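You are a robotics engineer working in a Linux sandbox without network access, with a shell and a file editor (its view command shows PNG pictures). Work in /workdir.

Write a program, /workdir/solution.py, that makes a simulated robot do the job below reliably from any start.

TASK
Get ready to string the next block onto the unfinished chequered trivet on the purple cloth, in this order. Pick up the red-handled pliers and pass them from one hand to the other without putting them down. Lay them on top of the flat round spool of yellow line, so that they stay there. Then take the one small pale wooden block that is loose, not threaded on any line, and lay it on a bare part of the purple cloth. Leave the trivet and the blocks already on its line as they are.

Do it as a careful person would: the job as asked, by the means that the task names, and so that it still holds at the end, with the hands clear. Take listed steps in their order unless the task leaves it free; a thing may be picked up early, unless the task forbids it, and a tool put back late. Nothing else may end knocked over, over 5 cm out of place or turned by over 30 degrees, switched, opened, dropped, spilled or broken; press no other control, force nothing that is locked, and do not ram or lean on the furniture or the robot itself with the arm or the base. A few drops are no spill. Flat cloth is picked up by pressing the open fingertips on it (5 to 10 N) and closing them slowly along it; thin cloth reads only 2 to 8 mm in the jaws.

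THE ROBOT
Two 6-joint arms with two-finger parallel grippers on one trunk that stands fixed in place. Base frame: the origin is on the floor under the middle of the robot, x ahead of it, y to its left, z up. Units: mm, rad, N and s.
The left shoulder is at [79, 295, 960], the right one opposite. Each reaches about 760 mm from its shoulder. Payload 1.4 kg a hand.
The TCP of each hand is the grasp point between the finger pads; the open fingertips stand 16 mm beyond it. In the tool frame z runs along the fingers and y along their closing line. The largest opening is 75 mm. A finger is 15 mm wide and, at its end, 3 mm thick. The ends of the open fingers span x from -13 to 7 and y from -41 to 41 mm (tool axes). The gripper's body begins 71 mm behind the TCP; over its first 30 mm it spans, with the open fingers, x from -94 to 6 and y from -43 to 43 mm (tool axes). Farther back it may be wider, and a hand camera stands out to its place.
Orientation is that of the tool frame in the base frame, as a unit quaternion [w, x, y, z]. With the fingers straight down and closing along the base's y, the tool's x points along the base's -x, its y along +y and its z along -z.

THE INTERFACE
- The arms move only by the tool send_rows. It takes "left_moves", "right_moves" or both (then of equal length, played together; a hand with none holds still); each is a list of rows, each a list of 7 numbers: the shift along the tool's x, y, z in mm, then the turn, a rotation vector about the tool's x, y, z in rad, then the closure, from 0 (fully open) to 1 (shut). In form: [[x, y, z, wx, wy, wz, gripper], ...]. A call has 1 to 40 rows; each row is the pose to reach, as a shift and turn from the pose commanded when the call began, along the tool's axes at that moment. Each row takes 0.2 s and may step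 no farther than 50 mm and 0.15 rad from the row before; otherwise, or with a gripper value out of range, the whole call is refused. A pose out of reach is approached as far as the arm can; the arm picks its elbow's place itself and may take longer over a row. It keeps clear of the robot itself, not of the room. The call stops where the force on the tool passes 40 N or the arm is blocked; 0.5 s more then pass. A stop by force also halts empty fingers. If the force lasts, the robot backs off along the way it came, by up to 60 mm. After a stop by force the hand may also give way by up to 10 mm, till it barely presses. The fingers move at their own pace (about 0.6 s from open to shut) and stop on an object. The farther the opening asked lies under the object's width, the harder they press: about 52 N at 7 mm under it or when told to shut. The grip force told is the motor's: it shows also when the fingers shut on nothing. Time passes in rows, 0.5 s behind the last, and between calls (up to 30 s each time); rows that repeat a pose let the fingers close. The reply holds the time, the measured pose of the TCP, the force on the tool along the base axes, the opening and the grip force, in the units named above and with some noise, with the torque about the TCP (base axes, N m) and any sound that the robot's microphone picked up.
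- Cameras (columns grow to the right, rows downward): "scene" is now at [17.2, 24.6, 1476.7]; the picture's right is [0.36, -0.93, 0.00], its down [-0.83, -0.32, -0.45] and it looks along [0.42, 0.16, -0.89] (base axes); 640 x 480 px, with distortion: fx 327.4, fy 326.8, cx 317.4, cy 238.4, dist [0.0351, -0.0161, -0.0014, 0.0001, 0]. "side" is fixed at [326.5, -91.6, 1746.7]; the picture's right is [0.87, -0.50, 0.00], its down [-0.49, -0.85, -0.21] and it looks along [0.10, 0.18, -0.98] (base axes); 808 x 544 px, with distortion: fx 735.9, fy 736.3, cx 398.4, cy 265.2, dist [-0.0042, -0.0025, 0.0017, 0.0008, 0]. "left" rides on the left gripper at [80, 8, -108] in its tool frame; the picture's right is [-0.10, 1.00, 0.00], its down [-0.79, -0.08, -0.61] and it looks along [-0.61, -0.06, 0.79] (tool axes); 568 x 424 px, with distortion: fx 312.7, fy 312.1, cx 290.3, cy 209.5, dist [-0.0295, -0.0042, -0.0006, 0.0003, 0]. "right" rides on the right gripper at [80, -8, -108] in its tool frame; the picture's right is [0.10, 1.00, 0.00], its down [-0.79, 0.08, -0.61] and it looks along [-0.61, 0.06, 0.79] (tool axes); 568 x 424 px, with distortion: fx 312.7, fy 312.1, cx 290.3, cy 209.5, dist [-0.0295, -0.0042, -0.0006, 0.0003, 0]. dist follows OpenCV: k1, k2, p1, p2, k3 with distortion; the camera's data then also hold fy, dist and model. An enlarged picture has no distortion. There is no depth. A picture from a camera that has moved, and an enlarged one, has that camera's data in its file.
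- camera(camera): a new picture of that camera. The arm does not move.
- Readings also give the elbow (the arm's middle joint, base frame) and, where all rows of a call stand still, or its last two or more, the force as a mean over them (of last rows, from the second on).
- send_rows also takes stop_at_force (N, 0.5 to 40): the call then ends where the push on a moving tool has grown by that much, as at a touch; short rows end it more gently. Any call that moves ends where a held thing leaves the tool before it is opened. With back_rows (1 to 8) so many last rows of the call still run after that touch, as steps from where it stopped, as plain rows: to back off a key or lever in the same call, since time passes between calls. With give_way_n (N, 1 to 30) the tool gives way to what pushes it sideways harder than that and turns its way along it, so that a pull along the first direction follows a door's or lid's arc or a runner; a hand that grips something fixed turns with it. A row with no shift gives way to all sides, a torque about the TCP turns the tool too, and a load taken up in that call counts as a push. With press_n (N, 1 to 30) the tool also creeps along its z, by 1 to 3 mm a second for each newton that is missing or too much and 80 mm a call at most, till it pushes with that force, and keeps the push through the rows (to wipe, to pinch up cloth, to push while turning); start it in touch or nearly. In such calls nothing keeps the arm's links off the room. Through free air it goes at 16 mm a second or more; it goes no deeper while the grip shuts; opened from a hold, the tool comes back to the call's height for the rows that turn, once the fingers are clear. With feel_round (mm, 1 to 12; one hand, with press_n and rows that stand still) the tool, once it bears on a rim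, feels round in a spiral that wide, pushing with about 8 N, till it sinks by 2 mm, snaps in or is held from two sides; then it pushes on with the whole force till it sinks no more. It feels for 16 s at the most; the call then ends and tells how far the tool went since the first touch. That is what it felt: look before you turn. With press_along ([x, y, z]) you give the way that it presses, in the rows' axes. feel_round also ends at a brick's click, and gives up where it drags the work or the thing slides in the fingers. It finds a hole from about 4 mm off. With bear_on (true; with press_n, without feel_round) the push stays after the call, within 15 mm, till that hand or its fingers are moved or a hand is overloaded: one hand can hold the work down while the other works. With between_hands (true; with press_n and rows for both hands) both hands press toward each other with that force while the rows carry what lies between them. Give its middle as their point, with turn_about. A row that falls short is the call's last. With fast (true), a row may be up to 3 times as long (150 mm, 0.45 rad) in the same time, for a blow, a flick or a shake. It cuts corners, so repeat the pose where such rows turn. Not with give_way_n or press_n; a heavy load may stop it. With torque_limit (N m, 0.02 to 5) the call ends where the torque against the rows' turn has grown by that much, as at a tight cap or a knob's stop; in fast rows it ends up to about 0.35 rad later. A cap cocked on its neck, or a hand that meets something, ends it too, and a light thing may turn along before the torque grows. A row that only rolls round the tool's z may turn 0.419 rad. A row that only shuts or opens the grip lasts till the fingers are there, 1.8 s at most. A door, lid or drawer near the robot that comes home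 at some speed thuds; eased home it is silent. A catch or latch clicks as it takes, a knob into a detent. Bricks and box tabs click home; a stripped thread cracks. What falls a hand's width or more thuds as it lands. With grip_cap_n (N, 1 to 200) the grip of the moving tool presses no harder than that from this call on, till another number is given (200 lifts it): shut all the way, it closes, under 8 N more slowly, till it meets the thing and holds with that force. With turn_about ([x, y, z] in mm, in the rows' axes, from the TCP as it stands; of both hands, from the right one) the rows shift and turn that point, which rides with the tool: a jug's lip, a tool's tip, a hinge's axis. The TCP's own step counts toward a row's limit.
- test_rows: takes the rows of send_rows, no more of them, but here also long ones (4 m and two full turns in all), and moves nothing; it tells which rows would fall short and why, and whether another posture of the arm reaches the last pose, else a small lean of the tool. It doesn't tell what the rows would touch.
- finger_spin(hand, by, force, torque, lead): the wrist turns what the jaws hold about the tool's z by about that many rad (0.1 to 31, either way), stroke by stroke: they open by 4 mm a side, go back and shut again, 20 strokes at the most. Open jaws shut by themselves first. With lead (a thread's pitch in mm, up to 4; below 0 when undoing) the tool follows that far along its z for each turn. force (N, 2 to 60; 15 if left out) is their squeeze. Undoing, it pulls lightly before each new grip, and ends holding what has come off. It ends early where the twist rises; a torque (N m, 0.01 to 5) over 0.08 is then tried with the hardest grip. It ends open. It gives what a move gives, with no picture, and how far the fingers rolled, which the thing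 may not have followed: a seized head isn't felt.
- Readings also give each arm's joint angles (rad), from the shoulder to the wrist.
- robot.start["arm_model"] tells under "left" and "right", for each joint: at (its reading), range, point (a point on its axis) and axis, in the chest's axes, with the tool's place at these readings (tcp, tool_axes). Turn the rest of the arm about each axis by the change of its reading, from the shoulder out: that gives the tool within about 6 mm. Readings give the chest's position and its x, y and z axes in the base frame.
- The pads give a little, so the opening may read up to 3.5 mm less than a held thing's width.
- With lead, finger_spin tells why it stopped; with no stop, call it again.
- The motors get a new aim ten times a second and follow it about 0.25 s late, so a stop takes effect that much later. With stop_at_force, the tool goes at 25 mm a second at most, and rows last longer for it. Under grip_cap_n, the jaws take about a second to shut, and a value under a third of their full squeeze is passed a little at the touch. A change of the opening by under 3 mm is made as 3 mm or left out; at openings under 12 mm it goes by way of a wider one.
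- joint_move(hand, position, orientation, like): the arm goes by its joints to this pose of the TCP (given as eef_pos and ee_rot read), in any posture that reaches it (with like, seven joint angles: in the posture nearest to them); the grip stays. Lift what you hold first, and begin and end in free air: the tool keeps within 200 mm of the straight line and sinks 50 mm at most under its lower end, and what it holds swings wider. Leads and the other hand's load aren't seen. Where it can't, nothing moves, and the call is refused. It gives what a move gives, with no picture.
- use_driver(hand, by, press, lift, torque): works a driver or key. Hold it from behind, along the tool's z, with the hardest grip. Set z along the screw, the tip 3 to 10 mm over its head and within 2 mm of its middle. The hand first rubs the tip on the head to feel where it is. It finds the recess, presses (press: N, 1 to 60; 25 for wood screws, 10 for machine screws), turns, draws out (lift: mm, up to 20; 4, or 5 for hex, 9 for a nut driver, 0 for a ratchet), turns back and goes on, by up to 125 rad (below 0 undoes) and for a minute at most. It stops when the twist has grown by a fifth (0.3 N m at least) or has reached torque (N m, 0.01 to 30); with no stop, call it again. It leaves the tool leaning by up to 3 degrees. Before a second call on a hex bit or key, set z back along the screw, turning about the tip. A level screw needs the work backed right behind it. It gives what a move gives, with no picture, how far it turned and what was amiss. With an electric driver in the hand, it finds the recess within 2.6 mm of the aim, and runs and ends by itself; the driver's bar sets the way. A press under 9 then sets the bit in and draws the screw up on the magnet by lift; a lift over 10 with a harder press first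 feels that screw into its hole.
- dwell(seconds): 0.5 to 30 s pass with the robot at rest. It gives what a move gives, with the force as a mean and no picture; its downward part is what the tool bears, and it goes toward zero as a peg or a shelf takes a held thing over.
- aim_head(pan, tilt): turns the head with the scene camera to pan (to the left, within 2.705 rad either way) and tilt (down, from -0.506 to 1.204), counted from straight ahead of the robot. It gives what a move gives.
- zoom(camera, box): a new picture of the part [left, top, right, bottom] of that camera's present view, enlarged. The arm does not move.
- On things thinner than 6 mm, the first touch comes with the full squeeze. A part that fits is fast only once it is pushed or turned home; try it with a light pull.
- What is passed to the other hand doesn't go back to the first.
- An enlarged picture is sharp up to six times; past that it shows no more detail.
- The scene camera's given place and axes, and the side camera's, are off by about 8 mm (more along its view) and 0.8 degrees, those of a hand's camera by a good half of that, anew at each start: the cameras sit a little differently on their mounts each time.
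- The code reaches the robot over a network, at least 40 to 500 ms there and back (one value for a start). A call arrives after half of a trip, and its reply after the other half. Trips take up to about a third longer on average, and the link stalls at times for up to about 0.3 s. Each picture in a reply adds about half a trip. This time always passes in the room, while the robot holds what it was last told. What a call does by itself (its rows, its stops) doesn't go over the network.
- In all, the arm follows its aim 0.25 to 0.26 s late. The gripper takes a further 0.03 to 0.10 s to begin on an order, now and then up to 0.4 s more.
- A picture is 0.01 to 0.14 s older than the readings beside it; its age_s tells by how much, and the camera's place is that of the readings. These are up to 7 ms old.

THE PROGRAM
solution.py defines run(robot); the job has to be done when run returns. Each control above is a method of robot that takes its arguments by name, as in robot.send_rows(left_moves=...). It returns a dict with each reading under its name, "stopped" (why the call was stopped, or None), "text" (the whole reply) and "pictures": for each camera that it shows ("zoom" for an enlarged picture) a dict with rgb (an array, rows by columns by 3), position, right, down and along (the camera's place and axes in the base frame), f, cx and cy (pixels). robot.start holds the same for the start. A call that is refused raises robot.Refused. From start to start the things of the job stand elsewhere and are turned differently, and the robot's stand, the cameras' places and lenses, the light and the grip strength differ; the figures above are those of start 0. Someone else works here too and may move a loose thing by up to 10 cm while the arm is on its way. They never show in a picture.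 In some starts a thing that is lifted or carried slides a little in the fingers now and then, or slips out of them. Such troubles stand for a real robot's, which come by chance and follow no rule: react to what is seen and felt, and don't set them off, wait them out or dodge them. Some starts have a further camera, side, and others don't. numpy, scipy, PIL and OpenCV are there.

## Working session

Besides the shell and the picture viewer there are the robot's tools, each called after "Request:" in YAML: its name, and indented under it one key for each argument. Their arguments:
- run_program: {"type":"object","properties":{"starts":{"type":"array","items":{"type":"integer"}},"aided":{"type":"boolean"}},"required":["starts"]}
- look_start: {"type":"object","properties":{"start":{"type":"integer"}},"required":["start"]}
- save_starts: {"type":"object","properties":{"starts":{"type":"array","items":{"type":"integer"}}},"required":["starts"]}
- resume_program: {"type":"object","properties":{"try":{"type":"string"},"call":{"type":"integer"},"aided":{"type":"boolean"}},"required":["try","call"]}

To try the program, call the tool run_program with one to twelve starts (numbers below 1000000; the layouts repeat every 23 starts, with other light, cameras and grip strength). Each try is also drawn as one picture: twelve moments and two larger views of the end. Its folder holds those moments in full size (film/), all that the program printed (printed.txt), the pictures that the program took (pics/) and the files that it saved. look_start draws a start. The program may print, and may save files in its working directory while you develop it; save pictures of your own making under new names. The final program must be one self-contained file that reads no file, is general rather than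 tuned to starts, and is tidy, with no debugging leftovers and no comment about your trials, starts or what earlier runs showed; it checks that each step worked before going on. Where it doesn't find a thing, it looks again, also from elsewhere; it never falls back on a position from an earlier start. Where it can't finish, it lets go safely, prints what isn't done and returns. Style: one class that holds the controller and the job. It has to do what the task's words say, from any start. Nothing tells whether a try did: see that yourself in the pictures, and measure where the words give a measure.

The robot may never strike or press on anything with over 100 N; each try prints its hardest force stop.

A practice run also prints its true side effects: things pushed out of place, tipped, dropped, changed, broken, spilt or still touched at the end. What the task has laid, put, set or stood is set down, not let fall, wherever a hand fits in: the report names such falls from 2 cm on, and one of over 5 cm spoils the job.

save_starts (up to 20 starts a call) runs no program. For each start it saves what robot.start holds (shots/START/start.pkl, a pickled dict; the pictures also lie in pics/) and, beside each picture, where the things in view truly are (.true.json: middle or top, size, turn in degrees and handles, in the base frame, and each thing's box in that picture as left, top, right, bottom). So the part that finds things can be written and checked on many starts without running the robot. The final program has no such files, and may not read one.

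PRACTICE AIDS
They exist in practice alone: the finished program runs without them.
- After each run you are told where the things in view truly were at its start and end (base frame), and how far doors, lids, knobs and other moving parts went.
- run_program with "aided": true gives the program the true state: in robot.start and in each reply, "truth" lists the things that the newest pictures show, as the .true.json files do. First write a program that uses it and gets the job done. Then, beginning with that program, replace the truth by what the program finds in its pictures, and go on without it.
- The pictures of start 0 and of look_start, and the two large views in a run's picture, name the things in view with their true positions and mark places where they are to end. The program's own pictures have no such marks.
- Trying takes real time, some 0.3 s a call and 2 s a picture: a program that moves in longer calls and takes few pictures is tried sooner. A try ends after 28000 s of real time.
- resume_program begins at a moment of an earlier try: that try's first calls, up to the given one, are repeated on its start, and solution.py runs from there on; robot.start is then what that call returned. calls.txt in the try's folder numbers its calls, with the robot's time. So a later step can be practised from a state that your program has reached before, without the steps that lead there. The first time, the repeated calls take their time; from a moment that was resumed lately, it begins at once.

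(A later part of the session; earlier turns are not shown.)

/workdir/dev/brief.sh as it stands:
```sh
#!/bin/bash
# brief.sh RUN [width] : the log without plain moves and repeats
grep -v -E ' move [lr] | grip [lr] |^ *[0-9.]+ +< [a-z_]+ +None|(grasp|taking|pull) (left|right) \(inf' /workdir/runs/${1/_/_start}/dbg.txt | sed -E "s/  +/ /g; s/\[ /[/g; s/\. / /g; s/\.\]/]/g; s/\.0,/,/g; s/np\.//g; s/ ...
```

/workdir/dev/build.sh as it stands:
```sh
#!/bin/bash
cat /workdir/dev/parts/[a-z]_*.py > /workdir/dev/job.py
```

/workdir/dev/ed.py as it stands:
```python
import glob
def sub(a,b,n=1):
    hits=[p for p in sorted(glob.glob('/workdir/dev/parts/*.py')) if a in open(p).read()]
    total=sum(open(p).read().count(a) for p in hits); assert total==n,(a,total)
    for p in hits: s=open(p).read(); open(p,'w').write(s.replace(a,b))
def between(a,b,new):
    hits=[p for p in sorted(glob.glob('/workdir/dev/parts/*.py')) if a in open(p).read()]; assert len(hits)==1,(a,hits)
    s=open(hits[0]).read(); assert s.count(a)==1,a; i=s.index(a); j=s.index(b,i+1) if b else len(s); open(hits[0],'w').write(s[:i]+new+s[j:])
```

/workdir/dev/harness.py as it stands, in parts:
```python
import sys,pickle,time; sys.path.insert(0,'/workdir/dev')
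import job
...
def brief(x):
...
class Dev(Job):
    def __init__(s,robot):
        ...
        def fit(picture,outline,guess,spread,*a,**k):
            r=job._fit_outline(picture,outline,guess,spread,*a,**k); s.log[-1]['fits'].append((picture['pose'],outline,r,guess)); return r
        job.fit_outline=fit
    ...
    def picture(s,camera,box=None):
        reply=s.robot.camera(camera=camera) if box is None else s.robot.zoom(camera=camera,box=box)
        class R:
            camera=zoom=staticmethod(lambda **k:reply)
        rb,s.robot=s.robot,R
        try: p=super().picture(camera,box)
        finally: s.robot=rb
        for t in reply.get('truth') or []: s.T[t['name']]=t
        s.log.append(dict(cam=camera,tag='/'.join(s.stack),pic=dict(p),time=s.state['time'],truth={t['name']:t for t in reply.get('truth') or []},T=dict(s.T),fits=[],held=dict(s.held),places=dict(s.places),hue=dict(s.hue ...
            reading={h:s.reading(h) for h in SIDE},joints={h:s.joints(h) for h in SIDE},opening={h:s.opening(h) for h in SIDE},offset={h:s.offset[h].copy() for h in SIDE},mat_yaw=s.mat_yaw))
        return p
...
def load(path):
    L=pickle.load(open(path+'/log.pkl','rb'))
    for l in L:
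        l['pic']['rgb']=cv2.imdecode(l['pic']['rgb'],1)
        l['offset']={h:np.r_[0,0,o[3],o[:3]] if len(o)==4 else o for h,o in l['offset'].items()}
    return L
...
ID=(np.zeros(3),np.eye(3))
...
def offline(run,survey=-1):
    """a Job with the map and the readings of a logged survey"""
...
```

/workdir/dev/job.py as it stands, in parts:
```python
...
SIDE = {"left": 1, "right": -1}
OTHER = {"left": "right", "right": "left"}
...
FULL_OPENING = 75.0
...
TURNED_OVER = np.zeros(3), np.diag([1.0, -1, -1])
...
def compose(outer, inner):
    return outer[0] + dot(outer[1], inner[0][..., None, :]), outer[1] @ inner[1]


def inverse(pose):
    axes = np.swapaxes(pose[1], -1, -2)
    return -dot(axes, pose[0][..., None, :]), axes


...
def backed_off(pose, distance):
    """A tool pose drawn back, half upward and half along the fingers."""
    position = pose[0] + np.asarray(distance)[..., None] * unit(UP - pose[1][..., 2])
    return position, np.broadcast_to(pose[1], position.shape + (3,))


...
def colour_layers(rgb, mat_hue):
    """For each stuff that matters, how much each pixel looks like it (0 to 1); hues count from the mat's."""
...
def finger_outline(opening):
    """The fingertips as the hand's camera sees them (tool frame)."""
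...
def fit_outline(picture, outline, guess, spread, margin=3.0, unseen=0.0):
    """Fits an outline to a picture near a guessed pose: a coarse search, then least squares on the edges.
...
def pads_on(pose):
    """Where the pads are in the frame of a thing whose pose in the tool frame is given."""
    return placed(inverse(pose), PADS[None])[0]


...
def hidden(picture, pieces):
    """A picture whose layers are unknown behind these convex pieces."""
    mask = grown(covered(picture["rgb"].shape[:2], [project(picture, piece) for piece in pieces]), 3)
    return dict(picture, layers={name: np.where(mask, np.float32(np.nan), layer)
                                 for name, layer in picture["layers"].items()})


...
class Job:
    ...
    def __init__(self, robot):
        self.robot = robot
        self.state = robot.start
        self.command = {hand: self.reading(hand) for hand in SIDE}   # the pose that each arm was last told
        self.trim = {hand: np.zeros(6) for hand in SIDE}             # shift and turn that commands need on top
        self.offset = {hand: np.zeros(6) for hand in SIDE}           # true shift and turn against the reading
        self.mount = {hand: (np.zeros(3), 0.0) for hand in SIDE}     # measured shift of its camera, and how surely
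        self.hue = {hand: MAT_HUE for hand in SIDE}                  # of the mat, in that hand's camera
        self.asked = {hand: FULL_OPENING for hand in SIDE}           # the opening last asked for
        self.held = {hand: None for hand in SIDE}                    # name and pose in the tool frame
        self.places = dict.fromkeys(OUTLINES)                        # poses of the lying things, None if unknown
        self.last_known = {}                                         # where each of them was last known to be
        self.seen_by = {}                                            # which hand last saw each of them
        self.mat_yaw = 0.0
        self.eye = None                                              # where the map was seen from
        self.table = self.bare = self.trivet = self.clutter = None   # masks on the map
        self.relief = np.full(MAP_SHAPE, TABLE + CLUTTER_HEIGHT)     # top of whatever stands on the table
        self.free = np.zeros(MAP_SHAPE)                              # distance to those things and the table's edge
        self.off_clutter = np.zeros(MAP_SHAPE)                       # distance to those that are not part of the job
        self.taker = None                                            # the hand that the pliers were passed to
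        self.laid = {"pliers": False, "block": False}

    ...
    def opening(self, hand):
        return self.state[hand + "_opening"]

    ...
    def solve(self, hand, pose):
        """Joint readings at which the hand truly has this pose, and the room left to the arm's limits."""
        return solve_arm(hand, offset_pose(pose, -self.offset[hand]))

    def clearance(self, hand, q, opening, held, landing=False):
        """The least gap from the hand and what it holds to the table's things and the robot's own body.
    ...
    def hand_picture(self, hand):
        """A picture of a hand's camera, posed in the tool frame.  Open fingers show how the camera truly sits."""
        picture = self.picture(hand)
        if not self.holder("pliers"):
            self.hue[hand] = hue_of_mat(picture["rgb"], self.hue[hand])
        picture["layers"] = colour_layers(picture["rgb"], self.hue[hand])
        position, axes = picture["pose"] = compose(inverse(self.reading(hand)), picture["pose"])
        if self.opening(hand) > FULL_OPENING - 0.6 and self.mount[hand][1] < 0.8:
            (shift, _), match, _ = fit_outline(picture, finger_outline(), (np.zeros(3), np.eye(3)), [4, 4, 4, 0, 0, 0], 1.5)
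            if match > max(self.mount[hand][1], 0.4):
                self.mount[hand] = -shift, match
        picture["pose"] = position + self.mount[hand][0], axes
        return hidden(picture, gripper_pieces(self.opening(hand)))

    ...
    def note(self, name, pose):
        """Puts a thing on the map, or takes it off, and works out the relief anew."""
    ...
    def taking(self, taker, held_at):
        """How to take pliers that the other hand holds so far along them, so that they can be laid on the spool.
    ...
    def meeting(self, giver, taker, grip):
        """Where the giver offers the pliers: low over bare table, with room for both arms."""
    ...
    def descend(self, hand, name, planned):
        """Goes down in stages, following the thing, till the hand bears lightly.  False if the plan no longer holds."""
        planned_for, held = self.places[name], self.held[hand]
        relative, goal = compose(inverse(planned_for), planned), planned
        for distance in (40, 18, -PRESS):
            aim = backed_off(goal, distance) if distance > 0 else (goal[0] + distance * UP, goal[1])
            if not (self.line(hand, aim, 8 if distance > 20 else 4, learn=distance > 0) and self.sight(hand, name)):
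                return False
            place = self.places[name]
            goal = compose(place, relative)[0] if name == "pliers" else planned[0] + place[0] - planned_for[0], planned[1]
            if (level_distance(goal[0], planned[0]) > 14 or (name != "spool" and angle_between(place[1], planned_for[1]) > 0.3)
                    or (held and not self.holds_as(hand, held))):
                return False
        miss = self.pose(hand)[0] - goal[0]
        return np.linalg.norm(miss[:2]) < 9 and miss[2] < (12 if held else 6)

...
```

```bash
cd /workdir; python - <<'E'
import sys; sys.path.insert(0,'/workdir/dev')
from ed import *
sub('''        self.mount = {hand: (np.zeros(3), 0.0) for hand in SIDE}     # measured shift of its camera, and how surely
''','''        self.mount = {hand: [np.zeros(3)] for hand in SIDE}          # measurements of its camera's shift on the mount
''')
between('        if self.opening(hand) > FULL_OPENING - 0.6','        return hidden(picture, gripper_pieces','''        if self.opening(hand) > 30 and not self.held[hand]:
            (shift, _), match, _ = fit_outline(picture, finger_outline(self.opening(hand)), (np.zeros(3), np.eye(3)),
                                               [4, 4, 4, 0, 0, 0], 1.5)
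            if match > 0.6:
                self.mount[hand] += [-shift] * 2
        picture["pose"] = position + np.median(self.mount[hand], 0), axes
''')
sub('miss[2] < (12 if held else 6)','miss[2] < 12')
s=open('/workdir/dev/harness.py').read()
s=s.replace("mount=dict(s.mount)","mount={h:(np.median(s.mount[h],0),len(s.mount[h])) for h in SIDE}")
s=s.replace("r=job._fit_outline(picture,outline,guess,spread,*a,**k); s.log","r=job._fit_outline(picture,outline,guess,spread,*a,**k); outline[0][0]=='dull' or s.log")
open('/workdir/dev/harness.py','w').write(s)
E
dev/build.sh; cat > dev/t12.py <<'E'
import sys; sys.path.insert(0,'/workdir/dev')
from harness import *
import glob
for run in sorted(glob.glob('/workdir/runs/014_start*')):
    L=load(run)[:45]
    for h in ['right']:
        out=[]
        for l in L:
            if l['cam']==h and not l['held'][h] and l['opening'][h]>30:
                p=dict(l['pic']); p['pose']=compose(inverse(l['reading'][h]),p['pose']); p['layers']=colour_layers(p['rgb'],l['hue'][h])
                (s,_),m,_=fit_outline(p,finger_outline(l['opening'][h]),ID,[4,4,4,0,0,0],1.5); out.append([l['opening'][h],m,*-s])
        o=np.array(out); print(run[-10:],'z:',' '.join('%d:%.1f:%.0f'%(a[0],a[1],a[4]) for a in o[:14]),'med',np.median(o[:,2:],0),'first',o[0,2:])
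E
python dev/t12.py
```

```text
14_start10 z: 75:1.2:1 75:0.9:1 75:0.6:1 75:0.5:2 75:0.7:1 75:0.7:1 75:0.7:1 73:0.6:2 med [1.72 5.66 0.98] first [1.75 5.82 0.67]
14_start11 z: 75:1.2:-1 75:0.4:-1 75:0.5:-1 75:0.5:-1 75:0.6:-1 74:0.7:-0 35:1.0:1 35:0.9:1 35:0.9:0 35:0.8:0 33:0.9:0 med [-1.07  4.41 -0.22] first [-0.38  4.56 -1.22]
14_start12 z: 75:1.2:6 med [-6.31 -2.48  5.74] first [-6.31 -2.48  5.74]
014_start4 z: 75:1.2:2 75:1.0:1 75:0.9:1 75:0.9:2 75:1.0:2 73:1.0:1 med [ 4.33 -2.29  1.52] first [ 4.69 -2.79  1.98]
014_start6 z: 75:1.2:1 75:0.6:0 75:0.6:0 75:0.6:0 75:0.5:-0 74:1.0:1 med [ 0.89 -5.28  0.13] first [ 0.92 -5.34  0.73]
014_start9 z: 75:1.2:1 75:0.3:0 75:0.3:1 75:0.3:1 75:0.3:1 73:0.8:1 med [-0.52 -0.69  0.89] first [-1.56 -0.64  1.35]
```

```bash
cd /workdir; python - <<'E'
import sys; sys.path.insert(0,'/workdir/dev')
from ed import *
sub('{hand: [np.zeros(3)] for hand in SIDE}          #','{hand: [] for hand in SIDE}                     #')
sub('''            if match > 0.6:
                self.mount[hand] += [-shift] * 2
        picture["pose"] = position + np.median(self.mount[hand], 0), axes
''','''            if match > 0.5:
                self.mount[hand].append(-shift)
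        picture["pose"] = position + np.median(self.mount[hand] or [np.zeros(3)], 0), axes
''')
s=open('/workdir/dev/harness.py').read()
s=s.replace("np.median(s.mount[h],0)","np.median(s.mount[h] or [np.zeros(3)],0)")
open('/workdir/dev/harness.py','w').write(s)
E
dev/build.sh
cat > dev/sum.py <<'E'
"""sum.py RUN : what went other than straight in each start"""
import sys,glob,re,collections
for run in sorted(glob.glob('/workdir/runs/'+sys.argv[1]+'_start*')):
    t=open(run+'/dbg.txt').read(); c=collections.Counter()
    for k,p in dict(descendF='= descend \w+ False',travelF='= travel \w+ False',lineF='= line \w+ False',odd='ODD',survey='survey #',pull='> pull_block',pick='> pick_up',put='> put_down',over='> hand_over',lost='sight #\d+ \w \w+ None',locateF='= locate').items():
        n=len(re.findall(p,t))
        if n!=dict(survey=3,pick=2,put=2,over=1).get(k,0): c[k]=n
    print(run.split('/')[-1],t.strip().split('\n')[-1].split()[0],dict(c))
E
python dev/sum.py 01[34]
```

```text
013_start3 319.7 {'pull': 1}
013_start5 429.1 {'pull': 1, 'over': 2}
013_start7 380.1 {'travelF': 3, 'pull': 1, 'over': 4}
013_start8 376.5 {'pull': 2}
014_start10 265.5 {}
014_start11 274.6 {}
014_start12 666.7 {'descendF': 36, 'survey': 1, 'pull': 1, 'pick': 6, 'put': 0, 'over': 0}
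014_start4 276.7 {}
014_start6 349.3 {'pull': 1}
014_start9 268.7 {}/workdir/dev/sum.py:5: SyntaxWarning: invalid escape sequence '\w'
  for k,p in dict(descendF='= descend \w+ False',travelF='= travel \w+ False',lineF='= line \w+ False',odd='ODD',survey='survey #',pull='> pull_block',pick='> pick_up',put='> put_down',over='> hand_over',lost='sight #\d+ \w \w+ None',locateF='= locate').items():
/workdir/dev/sum.py:5: SyntaxWarning: invalid escape sequence '\w'
  for k,p in dict(descendF='= descend \w+ False',travelF='= travel \w+ False',lineF='= line \w+ False',odd='ODD',survey='survey #',pull='> pull_block',pick='> pick_up',put='> put_down',over='> hand_over',lost='sight #\d+ \w \w+ None',locateF='= locate').items():
/workdir/dev/sum.py:5: SyntaxWarning: invalid escape sequence '\w'
  for k,p in dict(descendF='= descend \w+ False',travelF='= travel \w+ False',lineF='= line \w+ False',odd='ODD',survey='survey #',pull='> pull_block',pick='> pick_up',put='> put_down',over='> hand_over',lost='sight #\d+ \w \w+ None',locateF='= locate').items():
/workdir/dev/sum.py:5: SyntaxWarning: invalid escape sequence '\d'
  for k,p in dict(descendF='= descend \w+ False',travelF='= travel \w+ False',lineF='= line \w+ False',odd='ODD',survey='survey #',pull='> pull_block',pick='> pick_up',put='> put_down',over='> hand_over',lost='sight #\d+ \w \w+ None',locateF='= locate').items():
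```

Request:
run_program:
  starts: [12,13,14,15,16,17]
  aided: true

```text
start 12: the program ran to its end; ended at 329 s after 91 calls; force stops 0; side effects: none; picture: runs/015_start12/film.png
truly, at the start (base frame, mm): pliers middle [271.0, 432.0, 768.0], turned -25.0 degrees; line spool middle [566.0, -11.0, 771.0], turned -78.0 degrees; pale wooden block middle [676.0, 28.0, 764.0], turned 15.0 degrees; microfibre cloth middle [491.0, 216.0, 761.0], its own corners [[456.0, 336.0, 762.0], [381.0, 153.0, 762.0], [527.0, 93.0, 762.0], [601.0, 282.0, 762.0]], 100% lying open; block pair middle [434.0, 216.0, 767.0], turned to -0.1 degrees (shut 0.0, open 16.0); block pair middle [442.0, 241.0, 767.0], turned to -1.5 degrees (shut 0.0, open 16.0); block pair middle [427.0, 191.0, 767.0], turned to -0.1 degrees (shut 0.0, open 16.0); block pair middle [449.0, 265.0, 767.0], turned to 0.0 degrees (shut 0.0, open 16.0); block pair middle [457.0, 290.0, 767.0], turned to 0.1 degrees (shut 0.0, open 16.0); block pair middle [459.0, 208.0, 766.0], turned to -0.1 degrees (shut 0.0, open 16.0); block pair middle [466.0, 233.0, 766.0], turned to -0.8 degrees (shut 0.0, open 16.0); inner strung block middle [452.0, 186.0, 766.0], turned -17.0 degrees; block pair middle [474.0, 258.0, 766.0], turned to 0.0 degrees (shut 0.0, open 16.0); outer strung block middle [446.0, 160.0, 766.0], turned -3.0 degrees; block pair middle [481.0, 282.0, 766.0], turned to 0.1 degrees (shut 0.0, open 16.0); block pair middle [484.0, 201.0, 766.0], turned to -0.1 degrees (shut 0.0, open 16.0)
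truly, at the end (base frame, mm): pliers middle [463.0, 434.0, 768.0], turned -50.0 degrees; line spool middle [566.0, -11.0, 771.0], turned -78.0 degrees; pale wooden block middle [614.0, 73.0, 764.0], turned 36.0 degrees; microfibre cloth middle [491.0, 216.0, 761.0], its own corners [[456.0, 336.0, 762.0], [381.0, 153.0, 762.0], [527.0, 93.0, 762.0], [601.0, 282.0, 762.0]], 100% lying open; block pair middle [457.0, 290.0, 767.0], turned to 0.1 degrees (shut 0.0, open 16.0); block pair middle [449.0, 265.0, 767.0], turned to 0.0 degrees (shut 0.0, open 16.0); rubber stamp middle [682.0, -308.0, 797.0], turned -135.0 degrees; block pair middle [442.0, 241.0, 767.0], turned to -1.5 degrees (shut 0.0, open 16.0)
truly, parts that move: block pair turns from 0 (shut) to 16 (open) degrees: -0.1 at the start, -0.1 to -0.1 on the way, -0.1 at the end; block pair turns from 0 (shut) to 16 (open) degrees: -1.5 at the start, -1.5 to -1.5 on the way, -1.5 at the end; block pair turns from 0 (shut) to 16 (open) degrees: -0.1 at the start, -0.1 to -0.1 on the way, -0.1 at the end; block pair turns from 0 (shut) to 16 (open) degrees: 0 at the start, 0 to 0 on the way, 0 at the end; block pair turns from 0 (shut) to 16 (open) degrees: 0.1 at the start, 0.1 to 0.1 on the way, 0.1 at the end; block pair turns from 0 (shut) to 16 (open) degrees: -0.1 at the start, -0.1 to -0.1 on the way, -0.1 at the end; block pair turns from 0 (shut) to 16 (open) degrees: -0.8 at the start, -0.8 to -0.8 on the way, -0.8 at the end; block pair turns from 0 (shut) to 16 (open) degrees: 0 at the start, 0 to 0 on the way, 0 at the end
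Not done: pass the pliers from one hand to the other
Not done: lay the pliers on the spool
Not done: lay the loose block on the cloth

start 13: the program ran to its end; ended at 440 s after 101 calls; force stops 0; side effects: pliers is still touched; pliers/arm is still touched; picture: runs/015_start13/film.png
truly, at the start (base frame, mm): pliers middle [262.0, 303.0, 768.0], turned -165.0 degrees; line spool middle [506.0, -79.0, 771.0], turned -57.0 degrees; pale wooden block middle [662.0, 0.0, 764.0], turned -81.0 degrees; microfibre cloth middle [491.0, 216.0, 761.0], its own corners [[456.0, 336.0, 762.0], [381.0, 153.0, 762.0], [527.0, 93.0, 762.0], [601.0, 282.0, 762.0]], 100% lying open; block pair middle [427.0, 191.0, 767.0], turned to -0.1 degrees (shut 0.0, open 16.0); block pair middle [434.0, 216.0, 767.0], turned to -0.1 degrees (shut 0.0, open 16.0); block pair middle [442.0, 241.0, 767.0], turned to -1.5 degrees (shut 0.0, open 16.0); inner strung block middle [452.0, 186.0, 766.0], turned -17.0 degrees; block pair middle [459.0, 208.0, 766.0], turned to -0.1 degrees (shut 0.0, open 16.0); outer strung block middle [446.0, 160.0, 766.0], turned -3.0 degrees; block pair middle [449.0, 265.0, 767.0], turned to 0.0 degrees (shut 0.0, open 16.0); block pair middle [466.0, 233.0, 766.0], turned to -0.8 degrees (shut 0.0, open 16.0); block pair middle [476.0, 176.0, 766.0], turned to -0.1 degrees (shut 0.0, open 16.0); block pair middle [484.0, 201.0, 766.0], turned to -0.1 degrees (shut 0.0, open 16.0); block pair middle [474.0, 258.0, 766.0], turned to 0.0 degrees (shut 0.0, open 16.0); block pair middle [457.0, 290.0, 767.0], turned to 0.1 degrees (shut 0.0, open 16.0)
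truly, at the end (base frame, mm): pliers middle [566.0, 592.0, 860.0], turned -44.0 degrees; line spool middle [506.0, -79.0, 771.0], turned -57.0 degrees; pale wooden block middle [662.0, 0.0, 764.0], turned -81.0 degrees; microfibre cloth middle [491.0, 216.0, 761.0], its own corners [[456.0, 336.0, 762.0], [381.0, 153.0, 762.0], [527.0, 93.0, 762.0], [601.0, 282.0, 762.0]], 100% lying open; cut length of line middle [831.0, 743.0, 760.0]; block pair middle [457.0, 290.0, 767.0], turned to 0.1 degrees (shut 0.0, open 16.0); block pair middle [481.0, 282.0, 766.0], turned to 0.1 degrees (shut 0.0, open 16.0); block pair middle [506.0, 275.0, 766.0], turned to 0.1 degrees (shut 0.0, open 16.0); block pair middle [531.0, 268.0, 766.0], turned to 0.1 degrees (shut 0.0, open 16.0); block pair middle [555.0, 260.0, 767.0], turned to 0.1 degrees (shut 0.0, open 16.0); block pair middle [449.0, 265.0, 767.0], turned to 0.0 degrees (shut 0.0, open 16.0); block pair middle [474.0, 258.0, 766.0], turned to 0.0 degrees (shut 0.0, open 16.0); block pair middle [499.0, 250.0, 766.0], turned to 0.0 degrees (shut 0.0, open 16.0); block pair middle [523.0, 243.0, 766.0], turned to 0.0 degrees (shut 0.0, open 16.0); block pair middle [922.0, 690.0, 764.0], turned to 0.0 degrees (shut 0.0, open 16.0); block pair middle [548.0, 235.0, 767.0], turned to 0.0 degrees (shut 0.0, open 16.0)
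truly, parts that move: block pair turns from 0 (shut) to 16 (open) degrees: -0.1 at the start, -0.1 to -0.1 on the way, -0.1 at the end; block pair turns from 0 (shut) to 16 (open) degrees: -0.1 at the start, -0.1 to -0.1 on the way, -0.1 at the end; block pair turns from 0 (shut) to 16 (open) degrees: -1.5 at the start, -1.5 to -1.5 on the way, -1.5 at the end; block pair turns from 0 (shut) to 16 (open) degrees: -0.1 at the start, -0.1 to -0.1 on the way, -0.1 at the end; block pair turns from 0 (shut) to 16 (open) degrees: 0 at the start, 0 to 0 on the way, 0 at the end; block pair turns from 0 (shut) to 16 (open) degrees: -0.8 at the start, -0.8 to -0.8 on the way, -0.8 at the end; block pair turns from 0 (shut) to 16 (open) degrees: -0.1 at the start, -0.1 to -0.1 on the way, -0.1 at the end; block pair turns from 0 (shut) to 16 (open) degrees: -0.1 at the start, -0.1 to -0.1 on the way, -0.1 at the end
Not done: pass the pliers from one hand to the other
Not done: lay the pliers on the spool
Not done: lay the loose block on the cloth

start 14: the program ran to its end; ended at 316 s after 101 calls; force stops 0; side effects: none; picture: runs/015_start14/film.png
truly, at the start (base frame, mm): pliers middle [168.0, 451.0, 768.0], turned -97.0 degrees; line spool middle [407.0, -93.0, 771.0], turned -126.0 degrees; pale wooden block middle [551.0, 161.0, 764.0], turned -34.0 degrees; microfibre cloth middle [421.0, 216.0, 761.0], its own corners [[386.0, 336.0, 762.0], [310.0, 153.0, 762.0], [456.0, 93.0, 762.0], [530.0, 282.0, 762.0]], 100% lying open; threading needle middle [377.0, 34.0, 761.0], turned -35.0 degrees; spool line middle [453.0, -53.0, 764.0]; working line middle [353.0, 116.0, 762.0]; outer strung block middle [375.0, 160.0, 766.0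], turned -3.0 degrees; block pair middle [405.0, 176.0, 766.0], turned to -0.1 degrees (shut 0.0, open 16.0); block pair middle [430.0, 169.0, 766.0], turned to -0.1 degrees (shut 0.0, open 16.0); line tail middle [476.0, 141.0, 764.0]; inner strung block middle [381.0, 186.0, 766.0], turned -17.0 degrees; block pair middle [356.0, 191.0, 767.0], turned to -0.1 degrees (shut 0.0, open 16.0); block pair middle [455.0, 161.0, 767.0], turned to -0.1 degrees (shut 0.0, open 16.0); dark wooden block middle [587.0, -118.0, 768.0], turned -16.0 degrees; block pair middle [413.0, 201.0, 766.0], turned to -0.1 degrees (shut 0.0, open 16.0)
truly, at the end (base frame, mm): pliers middle [402.0, -83.0, 790.0], turned -19.0 degrees; line spool middle [407.0, -92.0, 771.0], turned -125.0 degrees; pale wooden block middle [434.0, 126.0, 767.0], turned -31.0 degrees; microfibre cloth middle [421.0, 216.0, 761.0], its own corners [[386.0, 336.0, 762.0], [310.0, 153.0, 762.0], [456.0, 93.0, 762.0], [530.0, 281.0, 762.0]], 100% lying open; rubber stamp middle [612.0, -308.0, 797.0], turned -135.0 degrees; spool line middle [453.0, -53.0, 764.0]; block pair middle [386.0, 290.0, 767.0], turned to 0.1 degrees (shut 0.0, open 16.0); block pair middle [378.0, 265.0, 767.0], turned to 0.1 degrees (shut 0.0, open 16.0); block pair middle [411.0, 282.0, 766.0], turned to 0.1 degrees (shut 0.0, open 16.0); block pair middle [371.0, 241.0, 767.0], turned to -1.5 degrees (shut 0.0, open 16.0); dark wooden block middle [587.0, -118.0, 768.0], turned -16.0 degrees; block pair middle [403.0, 258.0, 766.0], turned to 0.0 degrees (shut 0.0, open 16.0); dark wooden block middle [614.0, -140.0, 768.0], turned -55.0 degrees; block pair middle [363.0, 216.0, 767.0], turned to -0.0 degrees (shut 0.0, open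 16.0); dark wooden block middle [616.0, -131.0, 776.0], turned 49.0 degrees; dark wooden block middle [632.0, -162.0, 768.0], turned -54.0 degrees
truly, parts that move: block pair turns from 0 (shut) to 16 (open) degrees: -0.1 at the start, -0.1 to -0 on the way, -0.1 at the end; block pair turns from 0 (shut) to 16 (open) degrees: -0.1 at the start, -0.1 to -0 on the way, -0.1 at the end; block pair turns from 0 (shut) to 16 (open) degrees: -0.1 at the start, -0.1 to -0.1 on the way, -0.1 at the end; block pair turns from 0 (shut) to 16 (open) degrees: -0.1 at the start, -0.1 to -0.1 on the way, -0.1 at the end; block pair turns from 0 (shut) to 16 (open) degrees: -0.1 at the start, -0.1 to -0 on the way, -0 at the end; block pair turns from 0 (shut) to 16 (open) degrees: 0.1 at the start, 0.1 to 0.1 on the way, 0.1 at the end; block pair turns from 0 (shut) to 16 (open) degrees: 0 at the start, 0 to 0.1 on the way, 0.1 at the end; block pair turns from 0 (shut) to 16 (open) degrees: 0.1 at the start, 0.1 to 0.1 on the way, 0.1 at the end

start 15: the program ran to its end; ended at 608 s after 159 calls; force stops 0; side effects: pliers was dragged, not carried; picture: runs/015_start15/film.png
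truly, at the start (base frame, mm): pliers middle [593.0, 298.0, 768.0], turned -18.0 degrees; line spool middle [498.0, -179.0, 771.0], turned 96.0 degrees; pale wooden block middle [618.0, -202.0, 764.0], turned 94.0 degrees; microfibre cloth middle [550.0, 55.0, 761.0], its own corners [[610.0, 165.0, 762.0], [427.0, 89.0, 762.0], [489.0, -57.0, 762.0], [674.0, 24.0, 762.0]], 100% lying open; dark wooden block middle [432.0, -299.0, 768.0], turned -61.0 degrees; dark wooden block middle [460.0, -311.0, 776.0], turned -21.0 degrees; dark wooden block middle [443.0, -328.0, 776.0], turned 4.0 degrees; dark wooden block middle [453.0, -309.0, 768.0], turned -93.0 degrees; spool line middle [489.0, -239.0, 764.0]; dark wooden block middle [435.0, -334.0, 768.0], turned -100.0 degrees; threading needle middle [390.0, -42.0, 761.0], turned -80.0 degrees; green dish middle [450.0, -335.0, 772.0], turned 180.0 degrees; dark wooden block middle [450.0, -338.0, 768.0], turned -96.0 degrees; dark wooden block middle [456.0, -345.0, 776.0], turned -14.0 degrees; dark wooden block middle [439.0, -363.0, 776.0], turned -30.0 degrees; dark wooden block middle [465.0, -337.0, 768.0], turned -99.0 degrees
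truly, at the end (base frame, mm): pliers middle [510.0, 344.0, 768.0], turned -66.0 degrees; line spool middle [498.0, -179.0, 771.0], turned 96.0 degrees; pale wooden block middle [618.0, -202.0, 764.0], turned 94.0 degrees; microfibre cloth middle [550.0, 55.0, 761.0], its own corners [[610.0, 165.0, 762.0], [427.0, 89.0, 762.0], [489.0, -57.0, 762.0], [674.0, 24.0, 762.0]], 100% lying open; rubber stamp middle [315.0, -450.0, 797.0], turned 180.0 degrees; dark wooden block middle [439.0, -363.0, 776.0], turned -30.0 degrees; dark wooden block middle [432.0, -362.0, 768.0], turned -99.0 degrees; dark wooden block middle [443.0, -328.0, 776.0], turned 4.0 degrees; dark wooden block middle [435.0, -334.0, 768.0], turned -100.0 degrees; dark wooden block middle [432.0, -299.0, 768.0], turned -61.0 degrees; dark wooden block middle [446.0, -367.0, 768.0], turned -98.0 degrees; dark wooden block middle [456.0, -345.0, 776.0], turned -14.0 degrees; dark wooden block middle [450.0, -338.0, 768.0], turned -96.0 degrees; green dish middle [450.0, -335.0, 772.0], turned 180.0 degrees; dark wooden block middle [460.0, -311.0, 776.0], turned -21.0 degrees; dark wooden block middle [453.0, -309.0, 768.0], turned -93.0 degrees
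truly, parts that move: block pair turns from 0 (shut) to 16 (open) degrees: 0.1 at the start, 0.1 to 0.1 on the way, 0.1 at the end; block pair turns from 0 (shut) to 16 (open) degrees: 0 at the start, 0 to 0 on the way, 0 at the end; block pair turns from 0 (shut) to 16 (open) degrees: 0.1 at the start, 0.1 to 0.1 on the way, 0.1 at the end; block pair turns from 0 (shut) to 16 (open) degrees: 0 at the start, 0 to 0 on the way, 0 at the end; block pair turns from 0 (shut) to 16 (open) degrees: -1.5 at the start, -1.5 to -1.5 on the way, -1.5 at the end; block pair turns from 0 (shut) to 16 (open) degrees: 0.1 at the start, 0.1 to 0.1 on the way, 0.1 at the end; block pair turns from 0 (shut) to 16 (open) degrees: -0.8 at the start, -0.8 to -0.8 on the way, -0.8 at the end; block pair turns from 0 (shut) to 16 (open) degrees: 0 at the start, 0 to 0 on the way, 0 at the end
Not done: pass the pliers from one hand to the other
Not done: lay the pliers on the spool
Not done: lay the loose block on the cloth

start 16: the program ran to its end; ended at 333 s after 105 calls; force stops 0; side effects: none; picture: runs/015_start16/film.png
truly, at the start (base frame, mm): pliers middle [310.0, 410.0, 768.0], turned 150.0 degrees; line spool middle [502.0, -62.0, 771.0], turned 21.0 degrees; pale wooden block middle [617.0, 16.0, 764.0], turned -38.0 degrees; microfibre cloth middle [491.0, 216.0, 761.0], its own corners [[456.0, 336.0, 762.0], [381.0, 153.0, 762.0], [527.0, 93.0, 762.0], [601.0, 282.0, 762.0]], 100% lying open; block pair middle [434.0, 216.0, 767.0], turned to -0.1 degrees (shut 0.0, open 16.0); block pair middle [427.0, 191.0, 767.0], turned to -0.1 degrees (shut 0.0, open 16.0); block pair middle [442.0, 241.0, 767.0], turned to -1.5 degrees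 (shut 0.0, open 16.0); block pair middle [449.0, 265.0, 767.0], turned to 0.0 degrees (shut 0.0, open 16.0); block pair middle [459.0, 208.0, 766.0], turned to -0.1 degrees (shut 0.0, open 16.0); inner strung block middle [452.0, 186.0, 766.0], turned -17.0 degrees; block pair middle [466.0, 233.0, 766.0], turned to -0.8 degrees (shut 0.0, open 16.0); spool line middle [442.0, -70.0, 764.0]; outer strung block middle [446.0, 160.0, 766.0], turned -3.0 degrees; block pair middle [457.0, 290.0, 767.0], turned to 0.1 degrees (shut 0.0, open 16.0); block pair middle [474.0, 258.0, 766.0], turned to 0.0 degrees (shut 0.0, open 16.0); block pair middle [484.0, 201.0, 766.0], turned to -0.1 degrees (shut 0.0, open 16.0)
truly, at the end (base frame, mm): pliers middle [502.0, -72.0, 790.0], turned 110.0 degrees; line spool middle [502.0, -62.0, 771.0], turned 21.0 degrees; pale wooden block middle [504.0, 126.0, 767.0], turned -40.0 degrees; microfibre cloth middle [491.0, 216.0, 761.0], its own corners [[456.0, 336.0, 762.0], [382.0, 153.0, 762.0], [528.0, 93.0, 762.0], [601.0, 282.0, 762.0]], 100% lying open; spool line middle [442.0, -70.0, 764.0]; rubber stamp middle [682.0, -307.0, 797.0], turned -135.0 degrees; threading needle middle [447.0, 34.0, 761.0], turned -35.0 degrees
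truly, parts that move: block pair turns from 0 (shut) to 16 (open) degrees: -0.1 at the start, -0.1 to -0 on the way, -0 at the end; block pair turns from 0 (shut) to 16 (open) degrees: -0.1 at the start, -0.1 to -0 on the way, -0 at the end; block pair turns from 0 (shut) to 16 (open) degrees: -1.5 at the start, -1.5 to -1.5 on the way, -1.5 at the end; block pair turns from 0 (shut) to 16 (open) degrees: 0 at the start, 0 to 0.1 on the way, 0.1 at the end; block pair turns from 0 (shut) to 16 (open) degrees: -0.1 at the start, -0.1 to -0 on the way, -0 at the end; block pair turns from 0 (shut) to 16 (open) degrees: -0.8 at the start, -0.8 to -0.8 on the way, -0.8 at the end; block pair turns from 0 (shut) to 16 (open) degrees: 0.1 at the start, 0.1 to 0.1 on the way, 0.1 at the end; block pair turns from 0 (shut) to 16 (open) degrees: 0 at the start, 0 to 0.1 on the way, 0.1 at the end

start 17: the program ran to its end; ended at 468 s after 172 calls; force stops 0; side effects: none; picture: runs/015_start17/film.png
truly, at the start (base frame, mm): pliers middle [358.0, 454.0, 768.0], turned 103.0 degrees; line spool middle [540.0, -102.0, 771.0], turned 49.0 degrees; pale wooden block middle [703.0, 55.0, 764.0], turned 67.0 degrees; microfibre cloth middle [562.0, 216.0, 761.0], its own corners [[527.0, 336.0, 762.0], [452.0, 153.0, 762.0], [598.0, 93.0, 762.0], [672.0, 282.0, 762.0]], 100% lying open; spool line middle [490.0, -136.0, 763.0]; block pair middle [497.0, 191.0, 767.0], turned to -0.1 degrees (shut 0.0, open 16.0); working line middle [495.0, 116.0, 762.0]; block pair middle [505.0, 216.0, 767.0], turned to -0.1 degrees (shut 0.0, open 16.0); outer strung block middle [517.0, 160.0, 766.0], turned -3.0 degrees; inner strung block middle [523.0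, 186.0, 766.0], turned -17.0 degrees; block pair middle [512.0, 241.0, 767.0], turned to -1.5 degrees (shut 0.0, open 16.0); block pair middle [530.0, 208.0, 766.0], turned to -0.1 degrees (shut 0.0, open 16.0); block pair middle [520.0, 265.0, 767.0], turned to 0.0 degrees (shut 0.0, open 16.0); block pair middle [547.0, 176.0, 766.0], turned to -0.1 degrees (shut 0.0, open 16.0); block pair middle [537.0, 233.0, 766.0], turned to -0.8 degrees (shut 0.0, open 16.0); block pair middle [554.0, 201.0, 766.0], turned to -0.1 degrees (shut 0.0, open 16.0)
truly, at the end (base frame, mm): pliers middle [530.0, -99.0, 790.0], turned 30.0 degrees; line spool middle [541.0, -102.0, 771.0], turned 48.0 degrees; pale wooden block middle [574.0, 129.0, 767.0], turned 66.0 degrees; microfibre cloth middle [562.0, 216.0, 761.0], its own corners [[527.0, 336.0, 762.0], [453.0, 152.0, 762.0], [599.0, 93.0, 762.0], [672.0, 282.0, 762.0]], 100% lying open; spool line middle [491.0, -136.0, 763.0]
truly, parts that move: block pair turns from 0 (shut) to 16 (open) degrees: -0.1 at the start, -0.1 to -0.1 on the way, -0.1 at the end; block pair turns from 0 (shut) to 16 (open) degrees: -0.1 at the start, -0.1 to -0 on the way, -0 at the end; block pair turns from 0 (shut) to 16 (open) degrees: -1.5 at the start, -1.5 to -1.5 on the way, -1.5 at the end; block pair turns from 0 (shut) to 16 (open) degrees: -0.1 at the start, -0.1 to -0 on the way, -0 at the end; block pair turns from 0 (shut) to 16 (open) degrees: 0 at the start, 0 to 0.1 on the way, 0.1 at the end; block pair turns from 0 (shut) to 16 (open) degrees: -0.1 at the start, -0.5 to -0 on the way, -0.1 at the end; block pair turns from 0 (shut) to 16 (open) degrees: -0.8 at the start, -0.8 to -0.8 on the way, -0.8 at the end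; block pair turns from 0 (shut) to 16 (open) degrees: -0.1 at the start, -0.1 to -0 on the way, -0 at the end
```

```bash
cd /workdir; python dev/sum.py 015 2>/dev/null; python dev/t11.py 015 | sed "s/'//g"
```

```text
015_start12 329.0 {'travelF': 1, 'lineF': 10, 'survey': 1, 'pull': 1, 'pick': 1, 'put': 1, 'over': 6}
015_start13 439.6 {'descendF': 5, 'travelF': 6, 'lineF': 1, 'odd': 5, 'survey': 1, 'pick': 1, 'over': 6}
015_start14 312.9 {}
015_start15 607.4 {'descendF': 1, 'survey': 6, 'pick': 3, 'put': 0, 'over': 0, 'lost': 3, 'locateF': 3}
015_start16 331.0 {}
015_start17 467.3 {'travelF': 2, 'lineF': 1, 'odd': 3, 'survey': 6, 'pull': 1, 'pick': 5, 'over': 3}
15_start12 [l- 4.0, l- 9.1, lp 12.8] {l: ([4.2, -1.8, -2.2], 5.0), r: ([-6.8, -2.7, 5.8], 6.0)}
15_start13 [l- 0.7, lp 2.8, lp -1.4, lp -1.4, lp -1.4, lp -1.4] {l: ([1.7, 2.2, 1.1], 5.0), r: ([-1.0, 2.3, -2.9], 4.0)}
15_start14 [l- -2.7, rp 22.1, l- -0.7, lb -1.0] {l: ([-4.8, 4.4, 0.1], 10.0), r: ([4.5, -0.3, -4.2], 6.0)}
15_start15 [] {l: ([-6.6, -2.9, 1.7], 32.0), r: ([-2.5, 2.9, -0.6], 22.0)}
15_start16 [l- 0.4, rp 17.3, l- 0.2, lb 0.1] {l: ([-0.3, 2.8, 1.4], 9.0), r: ([-7.4, 0.6, 0.2], 6.0)}
15_start17 [l- -2.4, l- -2.1, l- -0.3, l- -0.1, rp 32.8, l- 1.0, l- -0.8, lb -0.4] {l: ([3.8, -2.6, 4.8], 22.0), r: ([-0.6, -1.3, -3.1], 6.0)}
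```

```bash
cd /workdir; sed -i "s/for k,p in dict(descendF='= descend \\\\w+ False',travelF='= travel \\\\w+ False',lineF='= line \\\\w+ False'/for k,p in dict(descendF='= descend .* False',travelF='= travel .* False',lineF='= line .* False'/; s/lost='sight #\\\\d+ \\\\w \\\\w+ None'/lost='sight #[0-9]+ . [a-z]+ None'/" dev/sum.py; sed -n '/> hand_over/,$p' runs/015_start12/dbg.txt | sed -E 's/( [0-9.-]+\/[0-9.]+){4,}/ ../g; s/  +/ /g; s/ err.*//' | grep -v -E 'pass_pliers|grip' | cut -c1-130 | head -24; echo; dev/brief.sh 015_13 130 | sed -n '3,50p' | grep -v pass_pliers
```

```text
 110.5 > hand_over left right
 112.3 = taking right (1.4, [-26.2 0. 4.9] z(0,21) x[-0.93 0. -0.36])
 112.3 = meeting left [573.6 -68.7 935. ] z(-83,99) x[-0.99 -0.14 -0.05]
 137.4 move l [573. -70. 942.]
 137.4 held #17 l [42.7 -1. 28.7] x [-0.99 -0.04 -0.16] z [ 0.16 0. -0.99] ..
 137.4 = travel right False
 137.4 < hand_over False ..
 137.4 > hand_over left right
 143.7 = taking right (1.4, [-26.2 0. 4.9] z(0,21) x[-0.93 0. -0.36])
 143.7 = meeting left [613.9 146.4 955.1] z(-82,83) x[-0.91 -0.08 -0.4 ]
 158.3 move l [615. 147. 950.]
 158.3 held #18 l [41.7 -0.3 30.1] x [-0.98 -0.02 -0.18] z [ 0.18 -0.01 -0.98] ..
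 176.4 move r [576. 4. 902.]
 176.4 = line right False
 182.8 = line right False
 182.8 < hand_over False ..
 182.8 > hand_over left right
 183.7 = taking right (1.9, [-26.2 0. 4.9] z(0,21) x[-0.93 0. -0.36])
 183.7 = meeting left [610.7 146.4 953.7] z(-82,83) x[-0.91 -0.07 -0.42]
 191.8 move l [611. 147. 952.]
 191.8 held #20 l [41.9 -0.6 30.6] x [-0.98 -0.02 -0.19] z [ 0.19 -0.01 -0.98] ..
 199.7 move r [570. 5. 904.]
 199.7 = line right False
 205.3 = line right False

 16 = pliers_grasp left (6.6, [306 313 776.9] z(-167,8), 75.0)
 16 = taking right (0.1, [-23 0 3.5] z(0,0))
 16 = taking left (1.8, [-26 0 4.9] z(0,21))
 16 > pick_up left pliers pliers_grasp 200
 16 = pliers_grasp left (6.6, [306 313 776.9] z(-167,8), 75.0)
 42 sight #7 l pliers [264 294 768 ]@-166 0.91/0.83 off [0 0 -1] [-0 -3 1.4] true [262, 303, 768.0]@-165
 42 = pliers_grasp left (6.2, [308 304 776.9] z(-166,8), 75.0)
 46 sight #8 l pliers [264 295 768 ]@-166 0.92/0.83 off [0 0 -2] [-0 -4 1.5] true [262, 303, 768.0]@-165
 50 sight #9 l pliers [263 296 768 ]@-166 0.92/0.83 off [0 0 -2] [-0 -4 1.4] true [262, 303, 768.0]@-165
 54 sight #10 l pliers [263 297 768 ]@-166 0.91/0.83 off [0 0 -1] [-0 -3 1.3] true [262, 303, 768.0]@-165
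 60 held #11 l [43 1 14.5] x [0.99 0.04 0.13] z [0.13 0.02 -0.99] 0.97/0.65
 60 < pick_up True
 60 > hand_over left right
 62 = taking right (1.4, [-2 0 4.2] z(0,7))
 62 = meeting left [481 60 946.9] z(-75,93)
 81 held #12 l [44 0 13 ] x [0.99 0.03 0.14] z [0.14 -0.01 -0.99] 0.97/0.65
 109 = line right False
 120 < hand_over False ..
 120 > hand_over left right
 121 = taking right (1.8, [-1 0 3.5] z(0,0))
 121 = meeting left [561 -119 951.1] z(-98,99)
 139 held #16 l [43 -0 11.4] x [0.99 0.03 0.11] z [0.11 0.02 -0.99] ..
 139 = travel right False
 139 < hand_over False ..
 139 > hand_over left right
 145 = taking right (2, [-1 0 3.5] z(0,0))
 145 = meeting left [557 -129 951.4] z(-98,100)
 165 ODD False None [left hand out of reach, approached as far as the arm can: row 32 (row 32: the arm would meet the other arm; s
 165 = travel left False
 165 < hand_over False ..
 165 > hand_over left right
 166 = taking right (2, [-1 0 3.5] z(0,0))
 166 = meeting left [557 -129 951.4] z(-98,100)
 172 ODD False None [left hand out of reach, approached as far as the arm can: row 1 (row 1: the arm would meet the other arm; sho
 172 = travel left False
 172 < hand_over False ..
 172 > hand_over left right
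 173 = taking right (2, [-1 0 3.5] z(0,0))
 173 = meeting left [557 -129 951.4] z(-98,100)
 180 ODD False None [left hand out of reach, approached as far as the arm can: row 1 (row 1: the arm would meet the other arm; sho
 180 = travel left False
 180 < hand_over False ..
 180 > hand_over left right
```

```bash
cd /workdir; cat > dev/t13.py <<'E'
import sys; sys.path.insert(0,'/workdir/dev')
from harness import *
import glob
def setup(run):
    j=offline(run,0); L=j.L
    l=[l for l in L if l['tag'].endswith('hand_over')][0]; g=l['cam']; t=OTHER[g]
    j.held=dict(l['held']); j.places=dict(l['places']); j.offset={h:l['offset'][h].copy() for h in SIDE}; j.note('pliers',None); return j,g,t
if __name__=='__main__':
  for run in sys.argv[1:]:
    j,g,t=setup(run); grip=j.taking(t,pads_on(j.held[g][1])[0])[1]; res=[]
    m=job.minimise
    def spy(*a,**k):
        r=m(*a,**k); res.append(r); return r
    job.minimise=spy; offer=j.meeting(g,t,grip); job.minimise=m
    print(run,'grip',brief(grip),'held',j.held[g][1][0],j.held[g][1][1][:,0])
    for r in res: print('   ',r[0],'%.1f'%r[1])
    pl=j.held[g][1]; far=compose(pl,TURNED_OVER)
    for h,pose in [(g,compose(pl,backed_off(inverse(pl),d))) for d in(0,70)]+[(t,compose(far,backed_off(grip,d))) for d in(0,100)]:
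        q,room=j.solve(h,compose(offer,pose)); print('      ',h[0],q,'room %.0f gap %.0f'%(room,j.clearance(h,q,75,j.held[h])))
E
python dev/t13.py 015_12 015_13 015_17 013_7 014_4
```

```text
015_12 grip [-26.2   0.    4.9] z(0,21) x[-0.93  0.   -0.36] held [48.1   0.52 24.87] [-0.99 -0.03 -0.11]
    [529.2  -99.64 936.23   0.13   0.16  -1.52] 13.5
    [582.36 117.3  941.82   0.16  -0.12  -1.15] 16.3
    [379.68 219.84 881.62   0.16  -0.12   1.92] 20.8
       l [ 0.38  1.48  0.8  -1.08  0.56  1.8 ] room 20 gap 46
       l [ 0.27  1.38  1.11 -1.36  0.46  1.88] room 17 gap 32
       r [ 0.04  0.76  1.64 -0.15  0.22  0.78] room 19 gap 56
       r [-0.16  1.05  0.93  1.41  0.14 -0.36] room 11 gap 59
015_13 grip [-2.1  0.   4.2] z(0,7) x[-0.99  0.   -0.12] held [43.88  1.12 14.52] [0.99 0.04 0.13]
    [489.31  44.69 903.92   0.26   0.05   0.05] 6.6
    [491.66  44.21 906.46   0.26   0.06   0.05] 6.7
    [529.5   45.04 888.44   0.16   0.03   0.82] 8.0
       l [ 0.2   0.57  2.16 -1.22  0.44  0.08] room 32 gap 57
       l [ 0.03  0.55  2.27 -1.35  0.27  0.12] room 18 gap 48
       r [0.35 1.04 1.22 0.48 0.33 1.89] room 17 gap 48
       r [0.16 1.2  0.78 1.35 0.31 1.27] room 18 gap 37
015_17 grip [-24.1   0.    4.2] z(0,7) x[-0.99  0.   -0.12] held [48.97 -0.36  6.46] [-1.    0.    0.01]
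    [459.4   35.27 884.14   0.13   0.07  -1.09] 9.0
    [459.87  35.4  883.83   0.13   0.07  -1.09] 9.0
    [401.43 227.89 892.66   0.23  -0.09   1.98] 9.8
       l [ 0.17  0.93  1.76 -1.2   0.29  1.1 ] room 26 gap 56
       l [ 0.03  0.93  1.83 -1.37  0.14  1.19] room 11 gap 44
       r [ 0.37  0.96  1.84 -1.18  0.36  1.04] room 33 gap 48
       r [ 0.15  0.89  1.95 -1.15  0.14  0.97] room 11 gap 47
013_7 grip [-25.1   0.    4.7] z(0,14) x[-0.97  0.   -0.24] held [47.66  1.33 14.79] [-0.99 -0.03 -0.12]
    [475.82  20.32 909.18   0.05   0.06  -0.89] 11.2
    [469.94  21.86 910.22   0.06   0.06  -0.88] 11.2
    [407.36 236.71 896.07   0.26  -0.1    1.98] 13.9
       l [ 0.19  0.87  1.7  -1.12  0.28  0.95] room 24 gap 54
       l [ 0.05  0.88  1.77 -1.33  0.13  1.08] room 10 gap 41
       r [ 0.32  0.92  1.86 -1.27  0.37  0.92] room 26 gap 47
       r [ 0.1   0.89  1.93 -1.43  0.14  1.03] room 11 gap 44
014_4 grip [-24.1   0.    4.2] z(0,7) x[-0.99  0.   -0.12] held [-53.47  -1.78  11.68] [ 1.   -0.02  0.05]
    [563.4  104.15 920.32  -0.02  -0.16  -1.06] 9.6
    [590.8   25.21 901.51   0.03   0.08   1.99] 5.5
    [590.09  26.5  901.45   0.04   0.08   1.99] 5.4
       l [ 0.19  1.21  1.34 -1.18  0.32 -1.76] room 29 gap 61
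       l [ 0.06  1.23  1.37 -1.37  0.2  -1.62] room 16 gap 47
       r [ 0.28  1.22  1.19 -0.86  0.4   1.19] room 36 gap 49
       r [ 0.1   1.14  1.38 -0.98  0.22  1.21] room 18 gap 42
```

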